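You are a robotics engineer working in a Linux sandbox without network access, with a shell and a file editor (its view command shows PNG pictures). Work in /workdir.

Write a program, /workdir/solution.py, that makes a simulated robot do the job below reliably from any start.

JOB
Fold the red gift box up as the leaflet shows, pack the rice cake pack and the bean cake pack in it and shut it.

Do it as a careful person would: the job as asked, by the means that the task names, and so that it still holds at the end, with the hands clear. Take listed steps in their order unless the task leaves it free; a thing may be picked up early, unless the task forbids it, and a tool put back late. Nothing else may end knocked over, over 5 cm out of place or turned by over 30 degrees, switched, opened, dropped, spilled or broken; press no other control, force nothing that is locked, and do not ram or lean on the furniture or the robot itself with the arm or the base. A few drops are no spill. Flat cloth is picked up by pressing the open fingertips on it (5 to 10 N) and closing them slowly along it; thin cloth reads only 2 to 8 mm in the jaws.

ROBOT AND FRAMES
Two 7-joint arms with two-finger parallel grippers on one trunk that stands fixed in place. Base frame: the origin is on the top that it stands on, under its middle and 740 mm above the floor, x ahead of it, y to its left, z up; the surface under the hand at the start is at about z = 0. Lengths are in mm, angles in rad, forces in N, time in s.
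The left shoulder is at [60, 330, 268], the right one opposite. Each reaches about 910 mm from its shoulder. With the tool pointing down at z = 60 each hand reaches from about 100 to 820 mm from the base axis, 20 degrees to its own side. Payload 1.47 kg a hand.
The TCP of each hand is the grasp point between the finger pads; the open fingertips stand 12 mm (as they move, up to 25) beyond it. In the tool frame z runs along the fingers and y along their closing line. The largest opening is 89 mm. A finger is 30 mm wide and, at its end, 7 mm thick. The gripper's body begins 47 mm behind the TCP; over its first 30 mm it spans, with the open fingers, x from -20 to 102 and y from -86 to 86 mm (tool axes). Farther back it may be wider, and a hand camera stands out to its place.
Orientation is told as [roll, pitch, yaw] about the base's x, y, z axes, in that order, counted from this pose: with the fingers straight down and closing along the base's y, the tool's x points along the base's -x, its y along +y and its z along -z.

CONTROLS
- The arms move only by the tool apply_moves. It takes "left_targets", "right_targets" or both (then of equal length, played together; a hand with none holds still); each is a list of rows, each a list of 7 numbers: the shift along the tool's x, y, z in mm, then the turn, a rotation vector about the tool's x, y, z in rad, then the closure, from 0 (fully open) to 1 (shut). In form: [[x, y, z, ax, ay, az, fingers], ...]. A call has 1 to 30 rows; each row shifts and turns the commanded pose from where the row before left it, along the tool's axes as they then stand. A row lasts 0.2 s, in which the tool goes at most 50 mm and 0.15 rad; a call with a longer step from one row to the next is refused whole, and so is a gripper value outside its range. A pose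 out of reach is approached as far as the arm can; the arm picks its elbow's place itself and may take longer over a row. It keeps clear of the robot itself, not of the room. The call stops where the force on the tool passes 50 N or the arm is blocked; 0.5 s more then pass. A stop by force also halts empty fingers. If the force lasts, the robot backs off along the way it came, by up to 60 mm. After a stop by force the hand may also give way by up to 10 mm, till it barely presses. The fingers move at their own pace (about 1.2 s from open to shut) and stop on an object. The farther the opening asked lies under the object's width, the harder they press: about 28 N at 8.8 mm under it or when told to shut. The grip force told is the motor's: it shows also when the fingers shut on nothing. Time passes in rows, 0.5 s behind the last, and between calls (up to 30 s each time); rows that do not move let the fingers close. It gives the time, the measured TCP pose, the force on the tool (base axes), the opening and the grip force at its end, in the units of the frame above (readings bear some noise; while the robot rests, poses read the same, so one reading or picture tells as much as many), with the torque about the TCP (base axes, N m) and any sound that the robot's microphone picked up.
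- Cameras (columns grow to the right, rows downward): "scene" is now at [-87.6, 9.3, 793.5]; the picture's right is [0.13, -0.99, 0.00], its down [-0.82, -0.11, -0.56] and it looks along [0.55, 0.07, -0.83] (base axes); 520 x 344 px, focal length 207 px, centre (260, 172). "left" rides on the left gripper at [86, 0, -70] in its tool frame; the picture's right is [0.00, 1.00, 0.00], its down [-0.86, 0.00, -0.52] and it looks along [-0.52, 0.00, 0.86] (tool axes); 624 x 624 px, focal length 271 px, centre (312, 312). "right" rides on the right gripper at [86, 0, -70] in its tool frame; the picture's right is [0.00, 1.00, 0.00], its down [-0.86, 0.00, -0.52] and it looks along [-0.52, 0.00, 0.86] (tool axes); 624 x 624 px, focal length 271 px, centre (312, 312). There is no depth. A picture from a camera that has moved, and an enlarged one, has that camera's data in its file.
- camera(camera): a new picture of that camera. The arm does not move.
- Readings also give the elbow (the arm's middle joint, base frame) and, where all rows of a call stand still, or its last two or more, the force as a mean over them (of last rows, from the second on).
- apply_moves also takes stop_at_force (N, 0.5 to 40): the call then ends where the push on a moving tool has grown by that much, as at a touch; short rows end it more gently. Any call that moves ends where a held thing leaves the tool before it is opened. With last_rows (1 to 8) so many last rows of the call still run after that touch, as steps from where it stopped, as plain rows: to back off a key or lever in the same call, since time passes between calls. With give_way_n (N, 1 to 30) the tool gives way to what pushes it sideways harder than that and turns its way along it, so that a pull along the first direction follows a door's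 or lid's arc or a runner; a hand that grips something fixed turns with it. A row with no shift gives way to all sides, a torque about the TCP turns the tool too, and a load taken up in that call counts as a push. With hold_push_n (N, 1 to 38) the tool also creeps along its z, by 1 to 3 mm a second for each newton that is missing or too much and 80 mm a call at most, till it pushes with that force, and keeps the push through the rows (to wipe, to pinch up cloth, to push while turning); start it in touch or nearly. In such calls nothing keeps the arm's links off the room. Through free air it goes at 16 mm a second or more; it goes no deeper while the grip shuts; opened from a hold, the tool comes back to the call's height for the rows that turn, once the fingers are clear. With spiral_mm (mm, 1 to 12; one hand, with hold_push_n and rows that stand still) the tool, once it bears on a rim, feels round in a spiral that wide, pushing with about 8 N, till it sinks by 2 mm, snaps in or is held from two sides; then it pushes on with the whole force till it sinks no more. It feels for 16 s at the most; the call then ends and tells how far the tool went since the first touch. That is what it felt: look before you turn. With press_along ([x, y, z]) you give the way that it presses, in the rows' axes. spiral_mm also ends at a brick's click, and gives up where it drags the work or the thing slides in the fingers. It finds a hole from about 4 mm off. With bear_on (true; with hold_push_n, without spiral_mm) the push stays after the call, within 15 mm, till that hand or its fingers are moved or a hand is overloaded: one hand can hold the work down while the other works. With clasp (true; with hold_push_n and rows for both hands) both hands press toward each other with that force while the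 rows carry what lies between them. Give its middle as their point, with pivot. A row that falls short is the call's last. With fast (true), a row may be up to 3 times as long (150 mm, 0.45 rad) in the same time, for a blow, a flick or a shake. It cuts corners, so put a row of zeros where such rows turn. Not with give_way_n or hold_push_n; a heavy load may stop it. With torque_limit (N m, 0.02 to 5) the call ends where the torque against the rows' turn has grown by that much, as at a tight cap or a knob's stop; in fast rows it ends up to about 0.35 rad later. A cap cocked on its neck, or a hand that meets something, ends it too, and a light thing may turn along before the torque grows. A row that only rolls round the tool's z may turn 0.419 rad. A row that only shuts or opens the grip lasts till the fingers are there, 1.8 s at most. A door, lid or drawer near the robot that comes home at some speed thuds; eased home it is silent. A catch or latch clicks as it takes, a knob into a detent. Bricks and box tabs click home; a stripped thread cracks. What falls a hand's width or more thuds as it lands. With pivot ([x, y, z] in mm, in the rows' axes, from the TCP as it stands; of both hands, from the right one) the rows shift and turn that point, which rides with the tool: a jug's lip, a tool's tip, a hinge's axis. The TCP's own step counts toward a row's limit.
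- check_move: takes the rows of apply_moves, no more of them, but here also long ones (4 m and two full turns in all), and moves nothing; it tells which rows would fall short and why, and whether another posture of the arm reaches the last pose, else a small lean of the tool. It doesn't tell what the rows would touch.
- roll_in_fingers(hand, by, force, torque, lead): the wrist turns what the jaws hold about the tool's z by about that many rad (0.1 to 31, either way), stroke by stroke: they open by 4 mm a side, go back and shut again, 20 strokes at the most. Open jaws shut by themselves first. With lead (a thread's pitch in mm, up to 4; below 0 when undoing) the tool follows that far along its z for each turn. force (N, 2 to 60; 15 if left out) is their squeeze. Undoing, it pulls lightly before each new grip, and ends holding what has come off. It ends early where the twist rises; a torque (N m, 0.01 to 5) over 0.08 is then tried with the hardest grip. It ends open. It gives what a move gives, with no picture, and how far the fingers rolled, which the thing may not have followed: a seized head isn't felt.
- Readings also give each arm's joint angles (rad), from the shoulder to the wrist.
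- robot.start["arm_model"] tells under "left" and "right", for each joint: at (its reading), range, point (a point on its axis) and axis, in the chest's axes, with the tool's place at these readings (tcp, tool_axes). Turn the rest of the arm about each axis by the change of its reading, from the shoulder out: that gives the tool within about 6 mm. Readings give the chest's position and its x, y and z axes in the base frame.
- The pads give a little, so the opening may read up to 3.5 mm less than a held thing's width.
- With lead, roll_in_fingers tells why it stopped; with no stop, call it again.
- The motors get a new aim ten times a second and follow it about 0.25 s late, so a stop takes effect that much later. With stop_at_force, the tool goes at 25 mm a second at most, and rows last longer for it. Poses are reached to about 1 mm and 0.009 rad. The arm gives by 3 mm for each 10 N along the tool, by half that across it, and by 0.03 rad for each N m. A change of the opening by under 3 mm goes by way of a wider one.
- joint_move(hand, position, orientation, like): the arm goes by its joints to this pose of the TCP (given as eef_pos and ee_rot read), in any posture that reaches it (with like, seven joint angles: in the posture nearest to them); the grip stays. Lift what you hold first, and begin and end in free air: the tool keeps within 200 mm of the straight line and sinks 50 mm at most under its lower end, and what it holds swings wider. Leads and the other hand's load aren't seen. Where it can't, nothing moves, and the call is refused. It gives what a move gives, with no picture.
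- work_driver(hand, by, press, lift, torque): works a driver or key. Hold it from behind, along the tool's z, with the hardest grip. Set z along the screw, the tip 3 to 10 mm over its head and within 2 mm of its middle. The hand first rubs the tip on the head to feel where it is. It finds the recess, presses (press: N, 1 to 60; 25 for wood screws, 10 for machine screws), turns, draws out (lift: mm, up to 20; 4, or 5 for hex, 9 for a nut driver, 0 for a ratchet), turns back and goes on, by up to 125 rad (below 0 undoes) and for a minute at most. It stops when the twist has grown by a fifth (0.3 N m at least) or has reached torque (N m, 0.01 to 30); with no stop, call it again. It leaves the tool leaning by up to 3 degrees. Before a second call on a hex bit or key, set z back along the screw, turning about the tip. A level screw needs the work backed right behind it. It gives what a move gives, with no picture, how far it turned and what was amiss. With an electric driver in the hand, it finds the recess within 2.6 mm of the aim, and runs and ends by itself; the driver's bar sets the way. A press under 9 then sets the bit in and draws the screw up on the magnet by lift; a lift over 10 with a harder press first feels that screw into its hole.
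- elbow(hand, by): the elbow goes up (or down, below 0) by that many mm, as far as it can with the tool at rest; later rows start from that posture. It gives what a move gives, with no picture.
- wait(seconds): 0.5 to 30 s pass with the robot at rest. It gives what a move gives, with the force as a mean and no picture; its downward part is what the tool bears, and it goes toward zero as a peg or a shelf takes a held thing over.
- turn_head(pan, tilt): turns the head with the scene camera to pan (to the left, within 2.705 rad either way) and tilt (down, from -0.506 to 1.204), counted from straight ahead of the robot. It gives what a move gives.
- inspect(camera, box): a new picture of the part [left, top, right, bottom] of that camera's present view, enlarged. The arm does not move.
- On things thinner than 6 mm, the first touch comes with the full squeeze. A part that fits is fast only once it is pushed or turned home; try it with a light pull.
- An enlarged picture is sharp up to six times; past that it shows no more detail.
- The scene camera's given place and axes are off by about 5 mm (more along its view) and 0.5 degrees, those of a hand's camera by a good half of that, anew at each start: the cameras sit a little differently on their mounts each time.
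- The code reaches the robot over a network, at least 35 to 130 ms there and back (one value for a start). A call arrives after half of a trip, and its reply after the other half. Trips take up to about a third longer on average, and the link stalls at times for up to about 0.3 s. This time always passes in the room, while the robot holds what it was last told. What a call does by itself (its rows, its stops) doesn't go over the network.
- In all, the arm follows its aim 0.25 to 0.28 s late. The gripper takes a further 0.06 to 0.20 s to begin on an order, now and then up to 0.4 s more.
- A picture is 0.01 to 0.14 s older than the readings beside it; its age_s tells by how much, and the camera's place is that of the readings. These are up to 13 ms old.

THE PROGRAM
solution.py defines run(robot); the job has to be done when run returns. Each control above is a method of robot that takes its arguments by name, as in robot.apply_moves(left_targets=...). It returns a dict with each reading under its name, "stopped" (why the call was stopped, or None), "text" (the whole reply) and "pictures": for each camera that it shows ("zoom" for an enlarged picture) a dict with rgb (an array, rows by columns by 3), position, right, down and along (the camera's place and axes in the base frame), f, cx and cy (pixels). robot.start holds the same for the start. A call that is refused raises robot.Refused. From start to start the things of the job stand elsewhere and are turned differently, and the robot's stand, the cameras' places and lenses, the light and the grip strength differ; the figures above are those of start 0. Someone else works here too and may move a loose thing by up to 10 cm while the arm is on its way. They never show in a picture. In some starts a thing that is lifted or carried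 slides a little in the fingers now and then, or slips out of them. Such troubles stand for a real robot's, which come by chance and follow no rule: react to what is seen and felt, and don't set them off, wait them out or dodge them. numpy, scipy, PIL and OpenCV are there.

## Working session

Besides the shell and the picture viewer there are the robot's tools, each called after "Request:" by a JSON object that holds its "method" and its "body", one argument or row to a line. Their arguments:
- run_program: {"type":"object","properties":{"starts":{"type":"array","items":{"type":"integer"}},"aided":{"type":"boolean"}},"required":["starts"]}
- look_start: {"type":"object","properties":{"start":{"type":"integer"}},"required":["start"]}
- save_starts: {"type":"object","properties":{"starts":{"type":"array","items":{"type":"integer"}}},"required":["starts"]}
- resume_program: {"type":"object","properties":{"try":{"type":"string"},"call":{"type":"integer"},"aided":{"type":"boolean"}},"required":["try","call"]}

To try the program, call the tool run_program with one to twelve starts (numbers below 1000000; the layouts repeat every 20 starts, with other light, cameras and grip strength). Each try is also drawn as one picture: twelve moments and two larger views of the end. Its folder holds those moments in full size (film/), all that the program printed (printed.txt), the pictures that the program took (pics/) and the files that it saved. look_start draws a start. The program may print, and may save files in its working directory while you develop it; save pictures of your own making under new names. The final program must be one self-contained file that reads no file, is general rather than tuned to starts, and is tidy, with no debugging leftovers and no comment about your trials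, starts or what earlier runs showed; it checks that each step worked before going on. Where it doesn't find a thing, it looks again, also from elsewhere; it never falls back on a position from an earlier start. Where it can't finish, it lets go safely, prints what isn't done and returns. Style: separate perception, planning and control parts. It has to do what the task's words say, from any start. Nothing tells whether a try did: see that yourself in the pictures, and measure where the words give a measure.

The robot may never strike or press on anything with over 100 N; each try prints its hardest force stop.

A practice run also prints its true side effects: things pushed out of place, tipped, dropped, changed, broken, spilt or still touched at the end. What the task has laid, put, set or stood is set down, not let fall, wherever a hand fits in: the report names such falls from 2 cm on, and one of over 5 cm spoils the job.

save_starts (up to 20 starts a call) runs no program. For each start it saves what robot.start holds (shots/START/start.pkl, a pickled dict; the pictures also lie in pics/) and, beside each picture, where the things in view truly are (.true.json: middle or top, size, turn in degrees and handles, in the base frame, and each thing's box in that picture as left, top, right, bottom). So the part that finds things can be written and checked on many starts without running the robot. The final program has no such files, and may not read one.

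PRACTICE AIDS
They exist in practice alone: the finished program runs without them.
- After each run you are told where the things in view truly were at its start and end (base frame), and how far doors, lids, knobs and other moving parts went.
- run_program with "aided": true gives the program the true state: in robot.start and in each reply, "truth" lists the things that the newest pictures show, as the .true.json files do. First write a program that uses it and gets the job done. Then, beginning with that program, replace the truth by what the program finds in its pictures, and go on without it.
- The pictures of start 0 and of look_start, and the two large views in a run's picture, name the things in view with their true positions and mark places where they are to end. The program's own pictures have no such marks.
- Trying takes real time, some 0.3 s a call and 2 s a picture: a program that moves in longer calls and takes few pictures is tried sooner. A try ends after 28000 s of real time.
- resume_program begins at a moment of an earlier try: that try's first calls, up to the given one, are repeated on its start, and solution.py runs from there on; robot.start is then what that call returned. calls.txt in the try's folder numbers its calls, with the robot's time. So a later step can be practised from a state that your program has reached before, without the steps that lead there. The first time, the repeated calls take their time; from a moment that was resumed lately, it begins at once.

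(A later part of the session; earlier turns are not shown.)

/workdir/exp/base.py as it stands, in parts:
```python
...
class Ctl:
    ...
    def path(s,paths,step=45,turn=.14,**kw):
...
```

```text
truly, at the end (base frame, mm): red gift box middle [444.0, 150.0, 2.0], turned 84.0 degrees; red gift box left lid wing middle [431.0, 70.0, 40.0], turned to 93.8 degrees (shut 90.0, open 0.0); red gift box right lid wing middle [449.0, 230.0, 40.0], turned to 94.0 degrees (shut 90.0, open 0.0); red gift box left side middle [434.0, 63.0, 32.0], turned to 89.4 degrees (shut 90.0, open 0.0); red gift box right side middle [454.0, 236.0, 32.0], turned to 89.8 degrees (shut 90.0, open 0.0); red gift box left front ear middle [498.0, 86.0, 32.0], turned to 89.6 degrees (shut 90.0, open 0.0); red gift box wall top middle [505.0, 143.0, 63.0], turned to 88.0 degrees (shut 90.0, open 0.0); red gift box lid middle [437.0, 150.0, 62.0], turned to 92.8 degrees (shut 90.0, open 0.0); red gift box left back ear middle [377.0, 100.0, 32.0], turned to 89.5 degrees (shut 90.0, open 0.0); red gift box lid flap middle [496.0, 144.0, 35.0], turned to 87.1 degrees (shut 90.0, open 0.0); red gift box inner wall middle [501.0, 143.0, 33.0], turned to 91.3 degrees (shut 90.0, open 0.0); red gift box front wall middle [508.0, 142.0, 32.0], turned to 89.5 degrees (shut 90.0, open 0.0); leaflet middle [283.0, -121.0, 133.0], turned 174.0 degrees; red gift box back wall middle [379.0, 157.0, 32.0], turned to 88.0 degrees (shut 90.0, open 0.0); bamboo board middle [664.0, 85.0, 6.0], turned 135.0 degrees; racket charging dock middle [840.0, -230.0, 301.0], turned -90.0 degrees
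truly, parts that move: red gift box right front ear turns from 90 (shut) to 0 (open) degrees: -0 at the start, -6.1 to 159.3 on the way, 89.6 at the end; red gift box inner wall turns from 90 (shut) to 0 (open) degrees: -0 at the start, -0 to 118.6 on the way, 91.3 at the end; red gift box wall top turns from 90 (shut) to 0 (open) degrees: -0 at the start, -0 to 90.2 on the way, 88 at the end; red gift box front wall turns from 90 (shut) to 0 (open) degrees: -0 at the start, -0 to 90.8 on the way, 89.5 at the end; red gift box left front ear turns from 90 (shut) to 0 (open) degrees: -0 at the start, -4.5 to 155.8 on the way, 89.6 at the end; red gift box right side turns from 90 (shut) to 0 (open) degrees: -0 at the start, -0 to 137.8 on the way, 89.8 at the end; red gift box left side turns from 90 (shut) to 0 (open) degrees: -0 at the start, -0 to 137 on the way, 89.4 at the end; red gift box right back ear turns from 90 (shut) to 0 (open) degrees: 0 at the start, -6.1 to 160.2 on the way, 89.5 at the end
The box is folded, packed and shut.

start 172: the program ran to its end; ended at 751 s after 581 calls; force stops 0; side effects: none; picture: runs/069_start172/film.png
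truly, at the start (base frame, mm): red gift box middle [319.0, 161.0, 2.0], turned 70.0 degrees; rice cake pack middle [735.0, 51.0, 17.0], turned 152.0 degrees; red gift box inside top [317.0, 162.0, 3.0], turned 70.0 degrees; bean cake pack middle [688.0, -38.0, 17.0], turned 152.0 degrees; leaflet middle [319.0, -104.0, 133.0], turned 179.0 degrees; red gift box right front ear middle [443.0, 240.0, 2.0], turned to -0.0 degrees (shut 90.0, open 0.0); red gift box right side middle [359.0, 271.0, 2.0], turned to -0.0 degrees (shut 90.0, open 0.0); red gift box front wall middle [408.0, 129.0, 2.0], turned to -0.0 degrees (shut 90.0, open 0.0); red gift box wall top middle [439.0, 117.0, 2.0], turned to -0.0 degrees (shut 90.0, open 0.0); red gift box right back ear middle [274.0, 302.0, 2.0], turned to 0.0 degrees (shut 90.0, open 0.0); red gift box inner wall middle [471.0, 106.0, 2.0], turned to -0.0 degrees (shut 90.0, open 0.0); red gift box left front ear middle [363.0, 20.0, 2.0], turned to -0.0 degrees (shut 90.0, open 0.0); red gift box back wall middle [230.0, 194.0, 2.0], turned to -0.0 degrees (shut 90.0, open 0.0); red gift box left side middle [278.0, 51.0, 2.0], turned to -0.0 degrees (shut 90.0, open 0.0); red gift box right lid wing middle [178.0, 323.0, 2.0], turned to 0.0 degrees (shut 90.0, open 0.0); red gift box lid middle [145.0, 224.0, 2.0], turned to -0.0 degrees (shut 90.0, open 0.0)
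truly, at the end (base frame, mm): red gift box middle [452.0, 175.0, 2.0], turned 89.0 degrees; red gift box left lid wing middle [446.0, 94.0, 40.0], turned to 93.8 degrees (shut 90.0, open 0.0); red gift box right lid wing middle [449.0, 255.0, 40.0], turned to 94.3 degrees (shut 90.0, open 0.0); red gift box left side middle [450.0, 88.0, 32.0], turned to 89.4 degrees (shut 90.0, open 0.0); red gift box right side middle [454.0, 261.0, 32.0], turned to 89.6 degrees (shut 90.0, open 0.0); red gift box left front ear middle [512.0, 116.0, 32.0], turned to 89.6 degrees (shut 90.0, open 0.0); red gift box wall top middle [513.0, 174.0, 63.0], turned to 87.8 degrees (shut 90.0, open 0.0); red gift box lid middle [445.0, 175.0, 62.0], turned to 92.7 degrees (shut 90.0, open 0.0); red gift box left back ear middle [390.0, 119.0, 32.0], turned to 89.5 degrees (shut 90.0, open 0.0); red gift box lid flap middle [505.0, 174.0, 35.0], turned to 87.2 degrees (shut 90.0, open 0.0); red gift box inner wall middle [509.0, 174.0, 33.0], turned to 91.5 degrees (shut 90.0, open 0.0); red gift box front wall middle [516.0, 174.0, 32.0], turned to 89.5 degrees (shut 90.0, open 0.0); leaflet middle [319.0, -104.0, 133.0], turned 179.0 degrees; red gift box back wall middle [387.0, 176.0, 32.0], turned to 88.0 degrees (shut 90.0, open 0.0); bamboo board middle [712.0, 7.0, 6.0], turned 152.0 degrees
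truly, parts that move: red gift box right front ear turns from 90 (shut) to 0 (open) degrees: -0 at the start, -4.1 to 161.9 on the way, 89.6 at the end; red gift box right side turns from 90 (shut) to 0 (open) degrees: -0 at the start, -0 to 136.7 on the way, 89.6 at the end; red gift box front wall turns from 90 (shut) to 0 (open) degrees: -0 at the start, -0 to 91.1 on the way, 89.5 at the end; red gift box wall top turns from 90 (shut) to 0 (open) degrees: -0 at the start, -0 to 90.3 on the way, 87.8 at the end; red gift box right back ear turns from 90 (shut) to 0 (open) degrees: 0 at the start, -4.1 to 160.7 on the way, 89.5 at the end; red gift box inner wall turns from 90 (shut) to 0 (open) degrees: -0 at the start, -0 to 122.1 on the way, 91.5 at the end; red gift box left front ear turns from 90 (shut) to 0 (open) degrees: -0 at the start, -4.3 to 156.2 on the way, 89.6 at the end; red gift box back wall turns from 90 (shut) to 0 (open) degrees: -0 at the start, -0.9 to 90.4 on the way, 88 at the end
The box is folded, packed and shut.

start 175: the program ran to its end; ended at 699 s after 576 calls; force stops 0; side effects: none; picture: runs/069_start175/film.png
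truly, at the start (base frame, mm): red gift box middle [362.0, 175.0, 2.0], turned 90.0 degrees; rice cake pack middle [830.0, 100.0, 17.0], turned 131.0 degrees; red gift box inside top [360.0, 175.0, 3.0], turned 90.0 degrees; bean cake pack middle [755.0, 34.0, 17.0], turned 131.0 degrees; red gift box right front ear middle [452.0, 292.0, 2.0], turned to -0.0 degrees (shut 90.0, open 0.0); red gift box right side middle [361.0, 292.0, 2.0], turned to -0.0 degrees (shut 90.0, open 0.0); red gift box front wall middle [456.0, 175.0, 2.0], turned to -0.0 degrees (shut 90.0, open 0.0); red gift box wall top middle [490.0, 175.0, 2.0], turned to -0.0 degrees (shut 90.0, open 0.0); red gift box inner wall middle [524.0, 175.0, 2.0], turned to -0.0 degrees (shut 90.0, open 0.0); red gift box right back ear middle [271.0, 292.0, 2.0], turned to 0.0 degrees (shut 90.0, open 0.0); red gift box back wall middle [267.0, 175.0, 2.0], turned to -0.0 degrees (shut 90.0, open 0.0); red gift box left front ear middle [452.0, 58.0, 2.0], turned to -0.0 degrees (shut 90.0, open 0.0); red gift box left side middle [362.0, 58.0, 2.0], turned to -0.0 degrees (shut 90.0, open 0.0); red gift box right lid wing middle [174.0, 279.0, 2.0], turned to 0.0 degrees (shut 90.0, open 0.0); red gift box lid middle [177.0, 175.0, 2.0], turned to -0.0 degrees (shut 90.0, open 0.0); red gift box left back ear middle [272.0, 58.0, 2.0], turned to 0.0 degrees (shut 90.0, open 0.0)
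truly, at the end (base frame, mm): red gift box middle [453.0, 180.0, 2.0], turned 90.0 degrees; red gift box left lid wing middle [448.0, 98.0, 39.0], turned to 91.9 degrees (shut 90.0, open 0.0); red gift box right lid wing middle [449.0, 260.0, 39.0], turned to 93.4 degrees (shut 90.0, open 0.0); red gift box left side middle [453.0, 93.0, 32.0], turned to 89.6 degrees (shut 90.0, open 0.0); red gift box right side middle [453.0, 266.0, 32.0], turned to 90.2 degrees (shut 90.0, open 0.0); red gift box left front ear middle [514.0, 122.0, 32.0], turned to 89.6 degrees (shut 90.0, open 0.0); red gift box wall top middle [514.0, 179.0, 63.0], turned to 87.7 degrees (shut 90.0, open 0.0); red gift box lid middle [446.0, 180.0, 61.0], turned to 93.7 degrees (shut 90.0, open 0.0); leaflet middle [344.0, -85.0, 133.0], turned 176.0 degrees; red gift box left back ear middle [392.0, 122.0, 32.0], turned to 89.5 degrees (shut 90.0, open 0.0); red gift box lid flap middle [506.0, 179.0, 33.0], turned to 86.2 degrees (shut 90.0, open 0.0); red gift box inner wall middle [510.0, 179.0, 33.0], turned to 91.7 degrees (shut 90.0, open 0.0); red gift box front wall middle [517.0, 179.0, 32.0], turned to 89.5 degrees (shut 90.0, open 0.0); red gift box back wall middle [388.0, 180.0, 32.0], turned to 88.0 degrees (shut 90.0, open 0.0); bamboo board middle [792.0, 67.0, 6.0], turned 131.0 degrees
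truly, parts that move: red gift box right front ear turns from 90 (shut) to 0 (open) degrees: -0 at the start, -5.3 to 159.2 on the way, 89.6 at the end; red gift box right side turns from 90 (shut) to 0 (open) degrees: -0 at the start, -0 to 137.4 on the way, 90.2 at the end; red gift box front wall turns from 90 (shut) to 0 (open) degrees: -0 at the start, -0 to 90.9 on the way, 89.5 at the end; red gift box wall top turns from 90 (shut) to 0 (open) degrees: -0 at the start, -0 to 89.9 on the way, 87.7 at the end; red gift box inner wall turns from 90 (shut) to 0 (open) degrees: -0 at the start, -0 to 118.4 on the way, 91.7 at the end; red gift box right back ear turns from 90 (shut) to 0 (open) degrees: 0 at the start, -5.3 to 159.1 on the way, 89.5 at the end; red gift box back wall turns from 90 (shut) to 0 (open) degrees: -0 at the start, -1.1 to 90.4 on the way, 88 at the end; red gift box left front ear turns from 90 (shut) to 0 (open) degrees: -0 at the start, -5.4 to 155.1 on the way, 89.6 at the end
The box is folded, packed and shut.

start 176: the program ran to its end; ended at 744 s after 571 calls; force stops 0; side effects: none; picture: runs/069_start176/film.png
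truly, at the start (base frame, mm): red gift box middle [293.0, 151.0, 2.0], turned 82.0 degrees; rice cake pack middle [643.0, 46.0, 17.0], turned 3.0 degrees; red gift box inside top [291.0, 151.0, 3.0], turned 82.0 degrees; bean cake pack middle [638.0, 146.0, 17.0], turned 3.0 degrees; leaflet middle [315.0, -101.0, 133.0], turned 178.0 degrees; red gift box left front ear middle [366.0, 23.0, 2.0], turned to -0.0 degrees (shut 90.0, open 0.0); red gift box inner wall middle [453.0, 128.0, 2.0], turned to -0.0 degrees (shut 90.0, open 0.0); red gift box wall top middle [420.0, 133.0, 2.0], turned to -0.0 degrees (shut 90.0, open 0.0); red gift box front wall middle [387.0, 138.0, 2.0], turned to -0.0 degrees (shut 90.0, open 0.0); red gift box right front ear middle [399.0, 254.0, 2.0], turned to -0.0 degrees (shut 90.0, open 0.0); red gift box left side middle [276.0, 35.0, 2.0], turned to -0.0 degrees (shut 90.0, open 0.0); bamboo board middle [640.0, 96.0, 6.0], turned 3.0 degrees; red gift box right side middle [309.0, 267.0, 2.0], turned to -0.0 degrees (shut 90.0, open 0.0); red gift box right back ear middle [220.0, 280.0, 2.0], turned to 0.0 degrees (shut 90.0, open 0.0); red gift box left back ear middle [187.0, 48.0, 2.0], turned to 0.0 degrees (shut 90.0, open 0.0); racket charging dock middle [840.0, -230.0, 301.0], turned -90.0 degrees
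truly, at the end (base frame, mm): red gift box middle [441.0, 183.0, 2.0], turned 93.0 degrees; red gift box left lid wing middle [440.0, 102.0, 39.0], turned to 92.6 degrees (shut 90.0, open 0.0); red gift box right lid wing middle [432.0, 263.0, 39.0], turned to 94.2 degrees (shut 90.0, open 0.0); red gift box left side middle [445.0, 96.0, 32.0], turned to 89.6 degrees (shut 90.0, open 0.0); red gift box right side middle [436.0, 269.0, 32.0], turned to 89.6 degrees (shut 90.0, open 0.0); red gift box left front ear middle [504.0, 128.0, 32.0], turned to 89.6 degrees (shut 90.0, open 0.0); red gift box wall top middle [501.0, 186.0, 63.0], turned to 87.8 degrees (shut 90.0, open 0.0); red gift box lid middle [434.0, 182.0, 61.0], turned to 93.8 degrees (shut 90.0, open 0.0); red gift box left back ear middle [382.0, 123.0, 32.0], turned to 89.5 degrees (shut 90.0, open 0.0); red gift box lid flap middle [493.0, 185.0, 33.0], turned to 86.1 degrees (shut 90.0, open 0.0); red gift box inner wall middle [498.0, 186.0, 33.0], turned to 91.5 degrees (shut 90.0, open 0.0); red gift box front wall middle [505.0, 186.0, 32.0], turned to 89.5 degrees (shut 90.0, open 0.0); leaflet middle [315.0, -101.0, 133.0], turned 178.0 degrees; red gift box back wall middle [375.0, 180.0, 32.0], turned to 88.0 degrees (shut 90.0, open 0.0); bamboo board middle [641.0, 96.0, 6.0], turned 2.0 degrees; racket charging dock middle [840.0, -230.0, 301.0], turned -90.0 degrees
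truly, parts that move: red gift box left front ear turns from 90 (shut) to 0 (open) degrees: -0 at the start, -3.8 to 157.4 on the way, 89.6 at the end; red gift box inner wall turns from 90 (shut) to 0 (open) degrees: -0 at the start, -0 to 118.3 on the way, 91.5 at the end; red gift box wall top turns from 90 (shut) to 0 (open) degrees: -0 at the start, -0 to 90 on the way, 87.8 at the end; red gift box front wall turns from 90 (shut) to 0 (open) degrees: -0 at the start, -0 to 90.9 on the way, 89.5 at the end; red gift box right front ear turns from 90 (shut) to 0 (open) degrees: -0 at the start, -5.8 to 160.9 on the way, 89.6 at the end; red gift box left side turns from 90 (shut) to 0 (open) degrees: -0 at the start, -0 to 136.5 on the way, 89.6 at the end; red gift box right side turns from 90 (shut) to 0 (open) degrees: -0 at the start, -0 to 137.7 on the way, 89.6 at the end; red gift box right back ear turns from 90 (shut) to 0 (open) degrees: 0 at the start, -5.8 to 162.2 on the way, 89.5 at the end
The box is folded, packed and shut.

start 177: the program ran to its end; ended at 670 s after 553 calls; force stops 0; side effects: none; picture: runs/069_start177/film.png
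truly, at the start (base frame, mm): red gift box middle [277.0, 158.0, 2.0], turned 85.0 degrees; rice cake pack middle [741.0, 249.0, 17.0], turned 128.0 degrees; red gift box inside top [276.0, 158.0, 3.0], turned 85.0 degrees; bean cake pack middle [662.0, 187.0, 17.0], turned 128.0 degrees; leaflet middle [280.0, -108.0, 133.0], turned 173.0 degrees; red gift box right front ear middle [377.0, 267.0, 2.0], turned to -0.0 degrees (shut 90.0, open 0.0); red gift box left front ear middle [358.0, 34.0, 2.0], turned to -0.0 degrees (shut 90.0, open 0.0); red gift box right side middle [287.0, 275.0, 2.0], turned to -0.0 degrees (shut 90.0, open 0.0); red gift box left side middle [268.0, 41.0, 2.0], turned to -0.0 degrees (shut 90.0, open 0.0); red gift box wall top middle [406.0, 147.0, 2.0], turned to -0.0 degrees (shut 90.0, open 0.0); red gift box front wall middle [372.0, 150.0, 2.0], turned to -0.0 degrees (shut 90.0, open 0.0); red gift box inner wall middle [439.0, 145.0, 2.0], turned to -0.0 degrees (shut 90.0, open 0.0); red gift box right back ear middle [197.0, 282.0, 2.0], turned to 0.0 degrees (shut 90.0, open 0.0); red gift box left back ear middle [178.0, 48.0, 2.0], turned to 0.0 degrees (shut 90.0, open 0.0); bamboo board middle [702.0, 218.0, 6.0], turned 128.0 degrees; red gift box back wall middle [183.0, 165.0, 2.0], turned to -0.0 degrees (shut 90.0, open 0.0)
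truly, at the end (base frame, mm): red gift box middle [438.0, 158.0, 2.0], turned 87.0 degrees; red gift box left lid wing middle [430.0, 77.0, 38.0], turned to 92.7 degrees (shut 90.0, open 0.0); red gift box right lid wing middle [438.0, 238.0, 39.0], turned to 94.0 degrees (shut 90.0, open 0.0); red gift box left side middle [434.0, 71.0, 32.0], turned to 89.6 degrees (shut 90.0, open 0.0); red gift box right side middle [443.0, 244.0, 32.0], turned to 89.7 degrees (shut 90.0, open 0.0); red gift box left front ear middle [496.0, 97.0, 32.0], turned to 89.6 degrees (shut 90.0, open 0.0); red gift box wall top middle [499.0, 155.0, 63.0], turned to 87.9 degrees (shut 90.0, open 0.0); red gift box lid middle [431.0, 158.0, 60.0], turned to 93.9 degrees (shut 90.0, open 0.0); red gift box left back ear middle [375.0, 104.0, 32.0], turned to 89.5 degrees (shut 90.0, open 0.0); red gift box lid flap middle [491.0, 155.0, 33.0], turned to 85.9 degrees (shut 90.0, open 0.0); red gift box inner wall middle [496.0, 155.0, 33.0], turned to 91.4 degrees (shut 90.0, open 0.0); red gift box front wall middle [503.0, 154.0, 32.0], turned to 89.5 degrees (shut 90.0, open 0.0); leaflet middle [280.0, -108.0, 133.0], turned 173.0 degrees; red gift box back wall middle [373.0, 161.0, 32.0], turned to 88.0 degrees (shut 90.0, open 0.0); bamboo board middle [702.0, 218.0, 6.0], turned 128.0 degrees; racket charging dock middle [840.0, -230.0, 301.0], turned -90.0 degrees
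truly, parts that move: red gift box right front ear turns from 90 (shut) to 0 (open) degrees: -0 at the start, -5.8 to 159.2 on the way, 89.6 at the end; red gift box left front ear turns from 90 (shut) to 0 (open) degrees: -0 at the start, -4.1 to 157.5 on the way, 89.6 at the end; red gift box right side turns from 90 (shut) to 0 (open) degrees: -0 at the start, -0 to 137.7 on the way, 89.7 at the end; red gift box left side turns from 90 (shut) to 0 (open) degrees: -0 at the start, -0 to 136.7 on the way, 89.6 at the end; red gift box wall top turns from 90 (shut) to 0 (open) degrees: -0 at the start, -0 to 90 on the way, 87.9 at the end; red gift box front wall turns from 90 (shut) to 0 (open) degrees: -0 at the start, -0 to 90.9 on the way, 89.5 at the end; red gift box inner wall turns from 90 (shut) to 0 (open) degrees: -0 at the start, -0 to 117.7 on the way, 91.4 at the end; red gift box right back ear turns from 90 (shut) to 0 (open) degrees: 0 at the start, -5.8 to 159.3 on the way, 89.5 at the end
The box is folded, packed and shut.

start 178: the program ran to its end; ended at 715 s after 549 calls; force stops 0; side effects: none; picture: runs/069_start178/film.png
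truly, at the start (base frame, mm): red gift box middle [299.0, 174.0, 2.0], turned 87.0 degrees; rice cake pack middle [720.0, 129.0, 17.0], turned 138.0 degrees; red gift box inside top [297.0, 174.0, 3.0], turned 87.0 degrees; bean cake pack middle [653.0, 54.0, 17.0], turned 138.0 degrees; leaflet middle [308.0, -96.0, 133.0], turned -178.0 degrees; red gift box right front ear middle [394.0, 286.0, 2.0], turned to -0.0 degrees (shut 90.0, open 0.0); red gift box right side middle [304.0, 291.0, 2.0], turned to -0.0 degrees (shut 90.0, open 0.0); red gift box left front ear middle [383.0, 52.0, 2.0], turned to -0.0 degrees (shut 90.0, open 0.0); red gift box front wall middle [393.0, 169.0, 2.0], turned to -0.0 degrees (shut 90.0, open 0.0); red gift box right back ear middle [214.0, 295.0, 2.0], turned to 0.0 degrees (shut 90.0, open 0.0); red gift box wall top middle [427.0, 167.0, 2.0], turned to -0.0 degrees (shut 90.0, open 0.0); racket charging dock middle [840.0, -230.0, 301.0], turned -90.0 degrees; red gift box inner wall middle [460.0, 166.0, 2.0], turned to -0.0 degrees (shut 90.0, open 0.0); red gift box back wall middle [204.0, 178.0, 2.0], turned to -0.0 degrees (shut 90.0, open 0.0); red gift box left side middle [293.0, 57.0, 2.0], turned to -0.0 degrees (shut 90.0, open 0.0); bamboo board middle [686.0, 91.0, 6.0], turned 138.0 degrees
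truly, at the end (base frame, mm): red gift box middle [425.0, 189.0, 2.0], turned 96.0 degrees; red gift box left lid wing middle [428.0, 108.0, 39.0], turned to 93.1 degrees (shut 90.0, open 0.0); red gift box right lid wing middle [412.0, 269.0, 39.0], turned to 93.5 degrees (shut 90.0, open 0.0); red gift box left side middle [433.0, 103.0, 32.0], turned to 89.5 degrees (shut 90.0, open 0.0); red gift box right side middle [416.0, 275.0, 32.0], turned to 89.8 degrees (shut 90.0, open 0.0); red gift box left front ear middle [491.0, 138.0, 32.0], turned to 89.6 degrees (shut 90.0, open 0.0); red gift box wall top middle [485.0, 195.0, 63.0], turned to 88.4 degrees (shut 90.0, open 0.0); red gift box lid middle [418.0, 188.0, 61.0], turned to 93.2 degrees (shut 90.0, open 0.0); red gift box left back ear middle [370.0, 126.0, 32.0], turned to 89.5 degrees (shut 90.0, open 0.0); red gift box lid flap middle [477.0, 194.0, 34.0], turned to 86.6 degrees (shut 90.0, open 0.0); red gift box inner wall middle [482.0, 195.0, 33.0], turned to 90.9 degrees (shut 90.0, open 0.0); red gift box front wall middle [489.0, 196.0, 32.0], turned to 89.5 degrees (shut 90.0, open 0.0); leaflet middle [308.0, -96.0, 133.0], turned -178.0 degrees; red gift box back wall middle [360.0, 182.0, 32.0], turned to 88.0 degrees (shut 90.0, open 0.0); bamboo board middle [686.0, 91.0, 6.0], turned 138.0 degrees
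truly, parts that move: red gift box right front ear turns from 90 (shut) to 0 (open) degrees: -0 at the start, -4.8 to 159.5 on the way, 89.6 at the end; red gift box right side turns from 90 (shut) to 0 (open) degrees: -0 at the start, -0 to 137.2 on the way, 89.8 at the end; red gift box left front ear turns from 90 (shut) to 0 (open) degrees: -0 at the start, -5 to 156.1 on the way, 89.6 at the end; red gift box front wall turns from 90 (shut) to 0 (open) degrees: -0 at the start, -0 to 90.8 on the way, 89.5 at the end; red gift box right back ear turns from 90 (shut) to 0 (open) degrees: 0 at the start, -4.8 to 159.5 on the way, 89.5 at the end; red gift box wall top turns from 90 (shut) to 0 (open) degrees: -0 at the start, -0 to 90.4 on the way, 88.4 at the end; red gift box inner wall turns from 90 (shut) to 0 (open) degrees: -0 at the start, -0 to 122.2 on the way, 90.9 at the end; red gift box back wall turns from 90 (shut) to 0 (open) degrees: -0 at the start, -1.2 to 88.5 on the way, 88 at the end
The box is folded, packed and shut.
```

```bash
cd /workdir && export OMP_NUM_THREADS=1 && cp solution.py old/solution_069.py && cp -r src old/src_069; cat inbox.py; python3 inbox.py 069
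```

```text
"""inbox.py run -> v/m.png: for each try, the hand pictures from above the open box, and the last zoom"""
import sys,glob,json,cv2,numpy as np,os
T=[]
for r in sorted(glob.glob(f'runs/{sys.argv[1]}_*'),key=lambda r:int(r.split('start')[1])):
    F=sorted(glob.glob(r+'/pics/*_left.json'),key=lambda f:int(os.path.basename(f).split('_')[0])); ims=[]
    for f in F[20:]:
        n=int(os.path.basename(f).split('_')[0]); j=json.load(open(f))
        if not os.path.exists(f'{r}/pics/{n-1:03d}_zoom.png') and abs(j['position'][2]-221)<8: ims.append(cv2.resize(cv2.imread(f[:-4]+'png')[90:400,157:467],(150,150),interpolation=cv2.INTER_AREA))
    Z=sorted(glob.glob(r+'/pics/*_zoom.png'),key=lambda f:int(os.path.basename(f).split('_')[0]))
    if not Z: continue
    n=len(ims); ims=([np.zeros((150,150,3),np.uint8)]*2+ims)[-2:]+[cv2.resize(cv2.imread(Z[-1]),(150,150),interpolation=cv2.INTER_AREA)]
    t=np.hstack(ims); cv2.putText(t,r.split('start')[1]+f' ({n})',(3,16),0,.55,(0,255,255),2); T.append(t)
T+=[0*T[0]]*(-len(T)%3)
cv2.imwrite('v/m.png',np.vstack([np.hstack(T[i:i+3]) for i in range(0,len(T),3)]))
```

View /workdir/v/m.png

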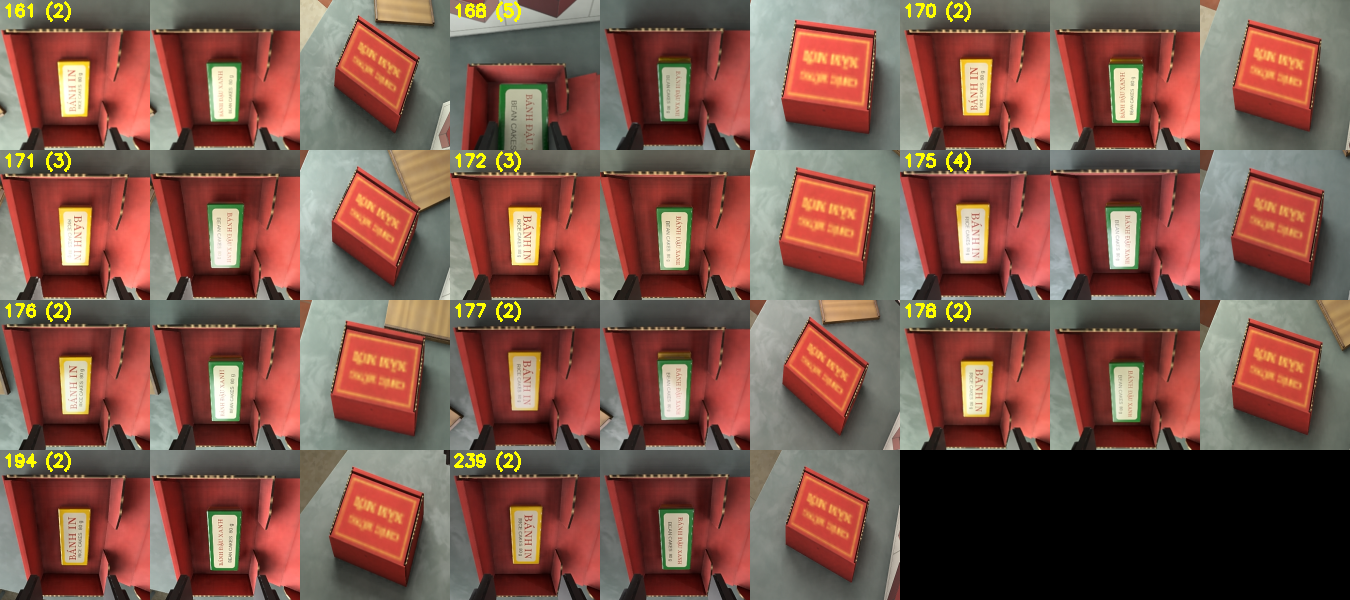

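```bash
cd /workdir && cat > pk.py <<'E'
"""pk.py run starts... -> v/m.png: the single hand pictures of the packing; with no starts, only counts them"""
import sys,glob,json,cv2,numpy as np,os
num=lambda f:int(os.path.basename(f).split('_')[0])
def singles(r):
    P={num(f):f for f in glob.glob(r+'/pics/*.png')}; k=lambda n:P.get(n,'_none.png').split('_')[-1][:-4]
    return [P[n] for n in sorted(P) if n>300 and (k(n)=='left' and not(k(n-1)=='zoom' and k(n+1)=='right') or k(n)=='right' and k(n-1)!='left')]
print({r.split('start')[1]:len(singles(r)) for r in sorted(glob.glob(f'runs/{sys.argv[1]}_*'))})
R=[[cv2.resize(cv2.imread(f)[60:460,112:512],(130,130),interpolation=cv2.INTER_AREA) for f in singles(f'runs/{sys.argv[1]}_start{s}')] for s in sys.argv[2:]]
if R:
    n=max(map(len,R)); R=[np.hstack(r+[0*r[0]]*(n-len(r))) for r in R]
    for r,s in zip(R,sys.argv[2:]): cv2.putText(r,s,(3,16),0,.55,(0,255,255),2)
    cv2.imwrite('v/m.png',np.vstack(R))
E
python3 pk.py 069 168 171 172 175 194 239
```

```text
{'161': 6, '168': 14, '170': 6, '171': 8, '172': 8, '175': 6, '176': 6, '177': 6, '178': 6, '194': 8, '239': 6}
```

View /workdir/v/m.png

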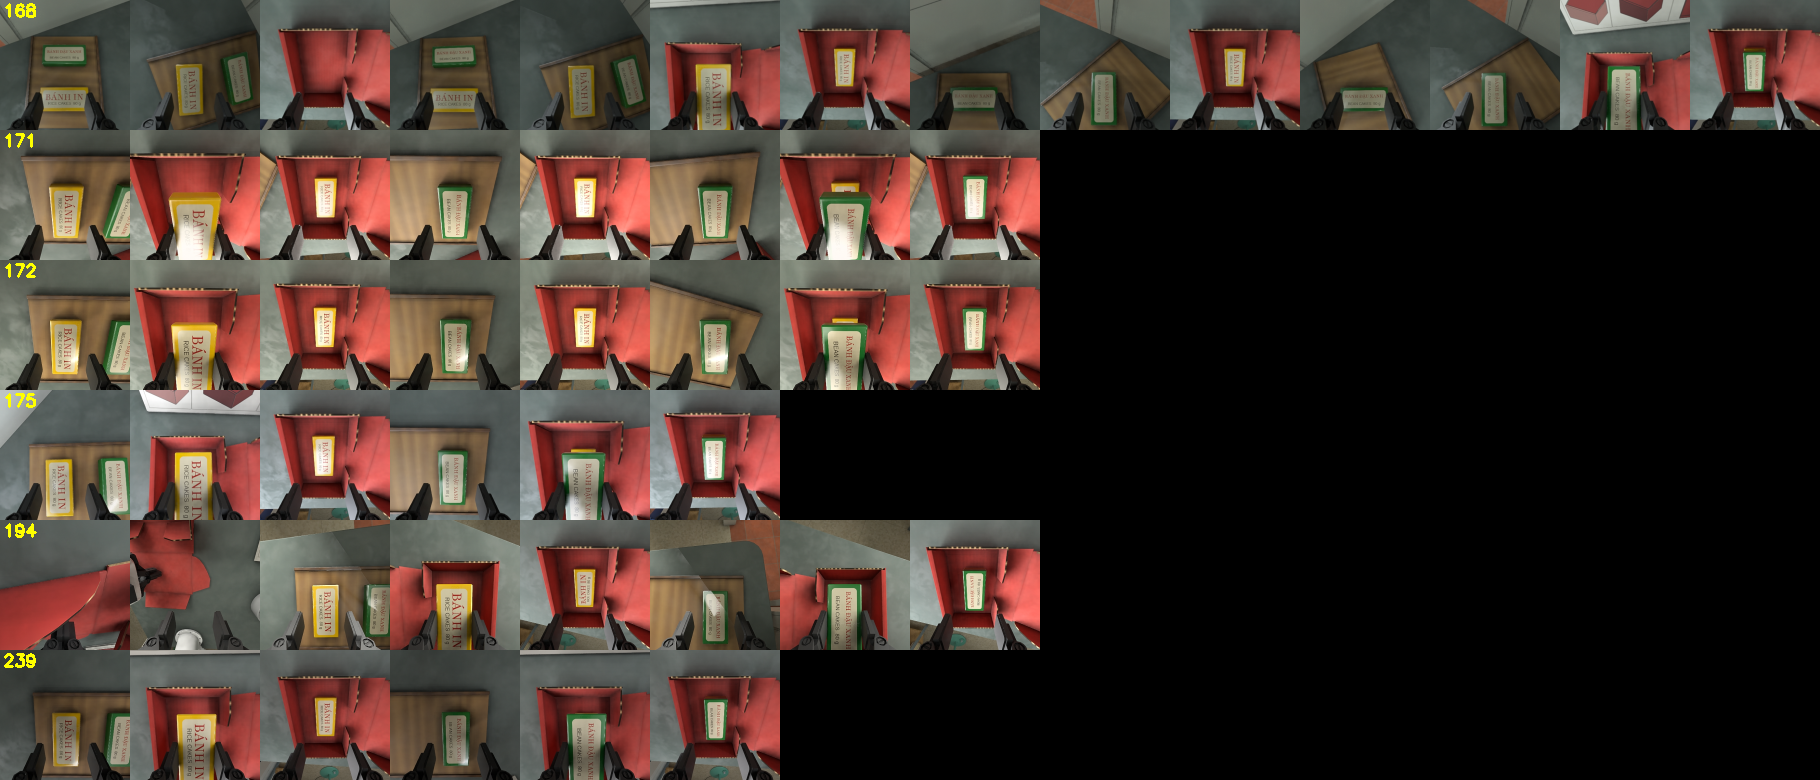

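```bash
cd /workdir && cmp solution.py old/solution_069.py && echo same && wc solution.py && grep -nE "open\(|pickle|imwrite|\.save\(|truth|np\.load|import " solution.py | head -30
```

```text
same
 1882 10593 91132 solution.py
13:import contextlib
14:import itertools
15:import re
17:import cv2
18:import numpy as np
19:from scipy.optimize import least_squares
20:from scipy.spatial.transform import Rotation
```

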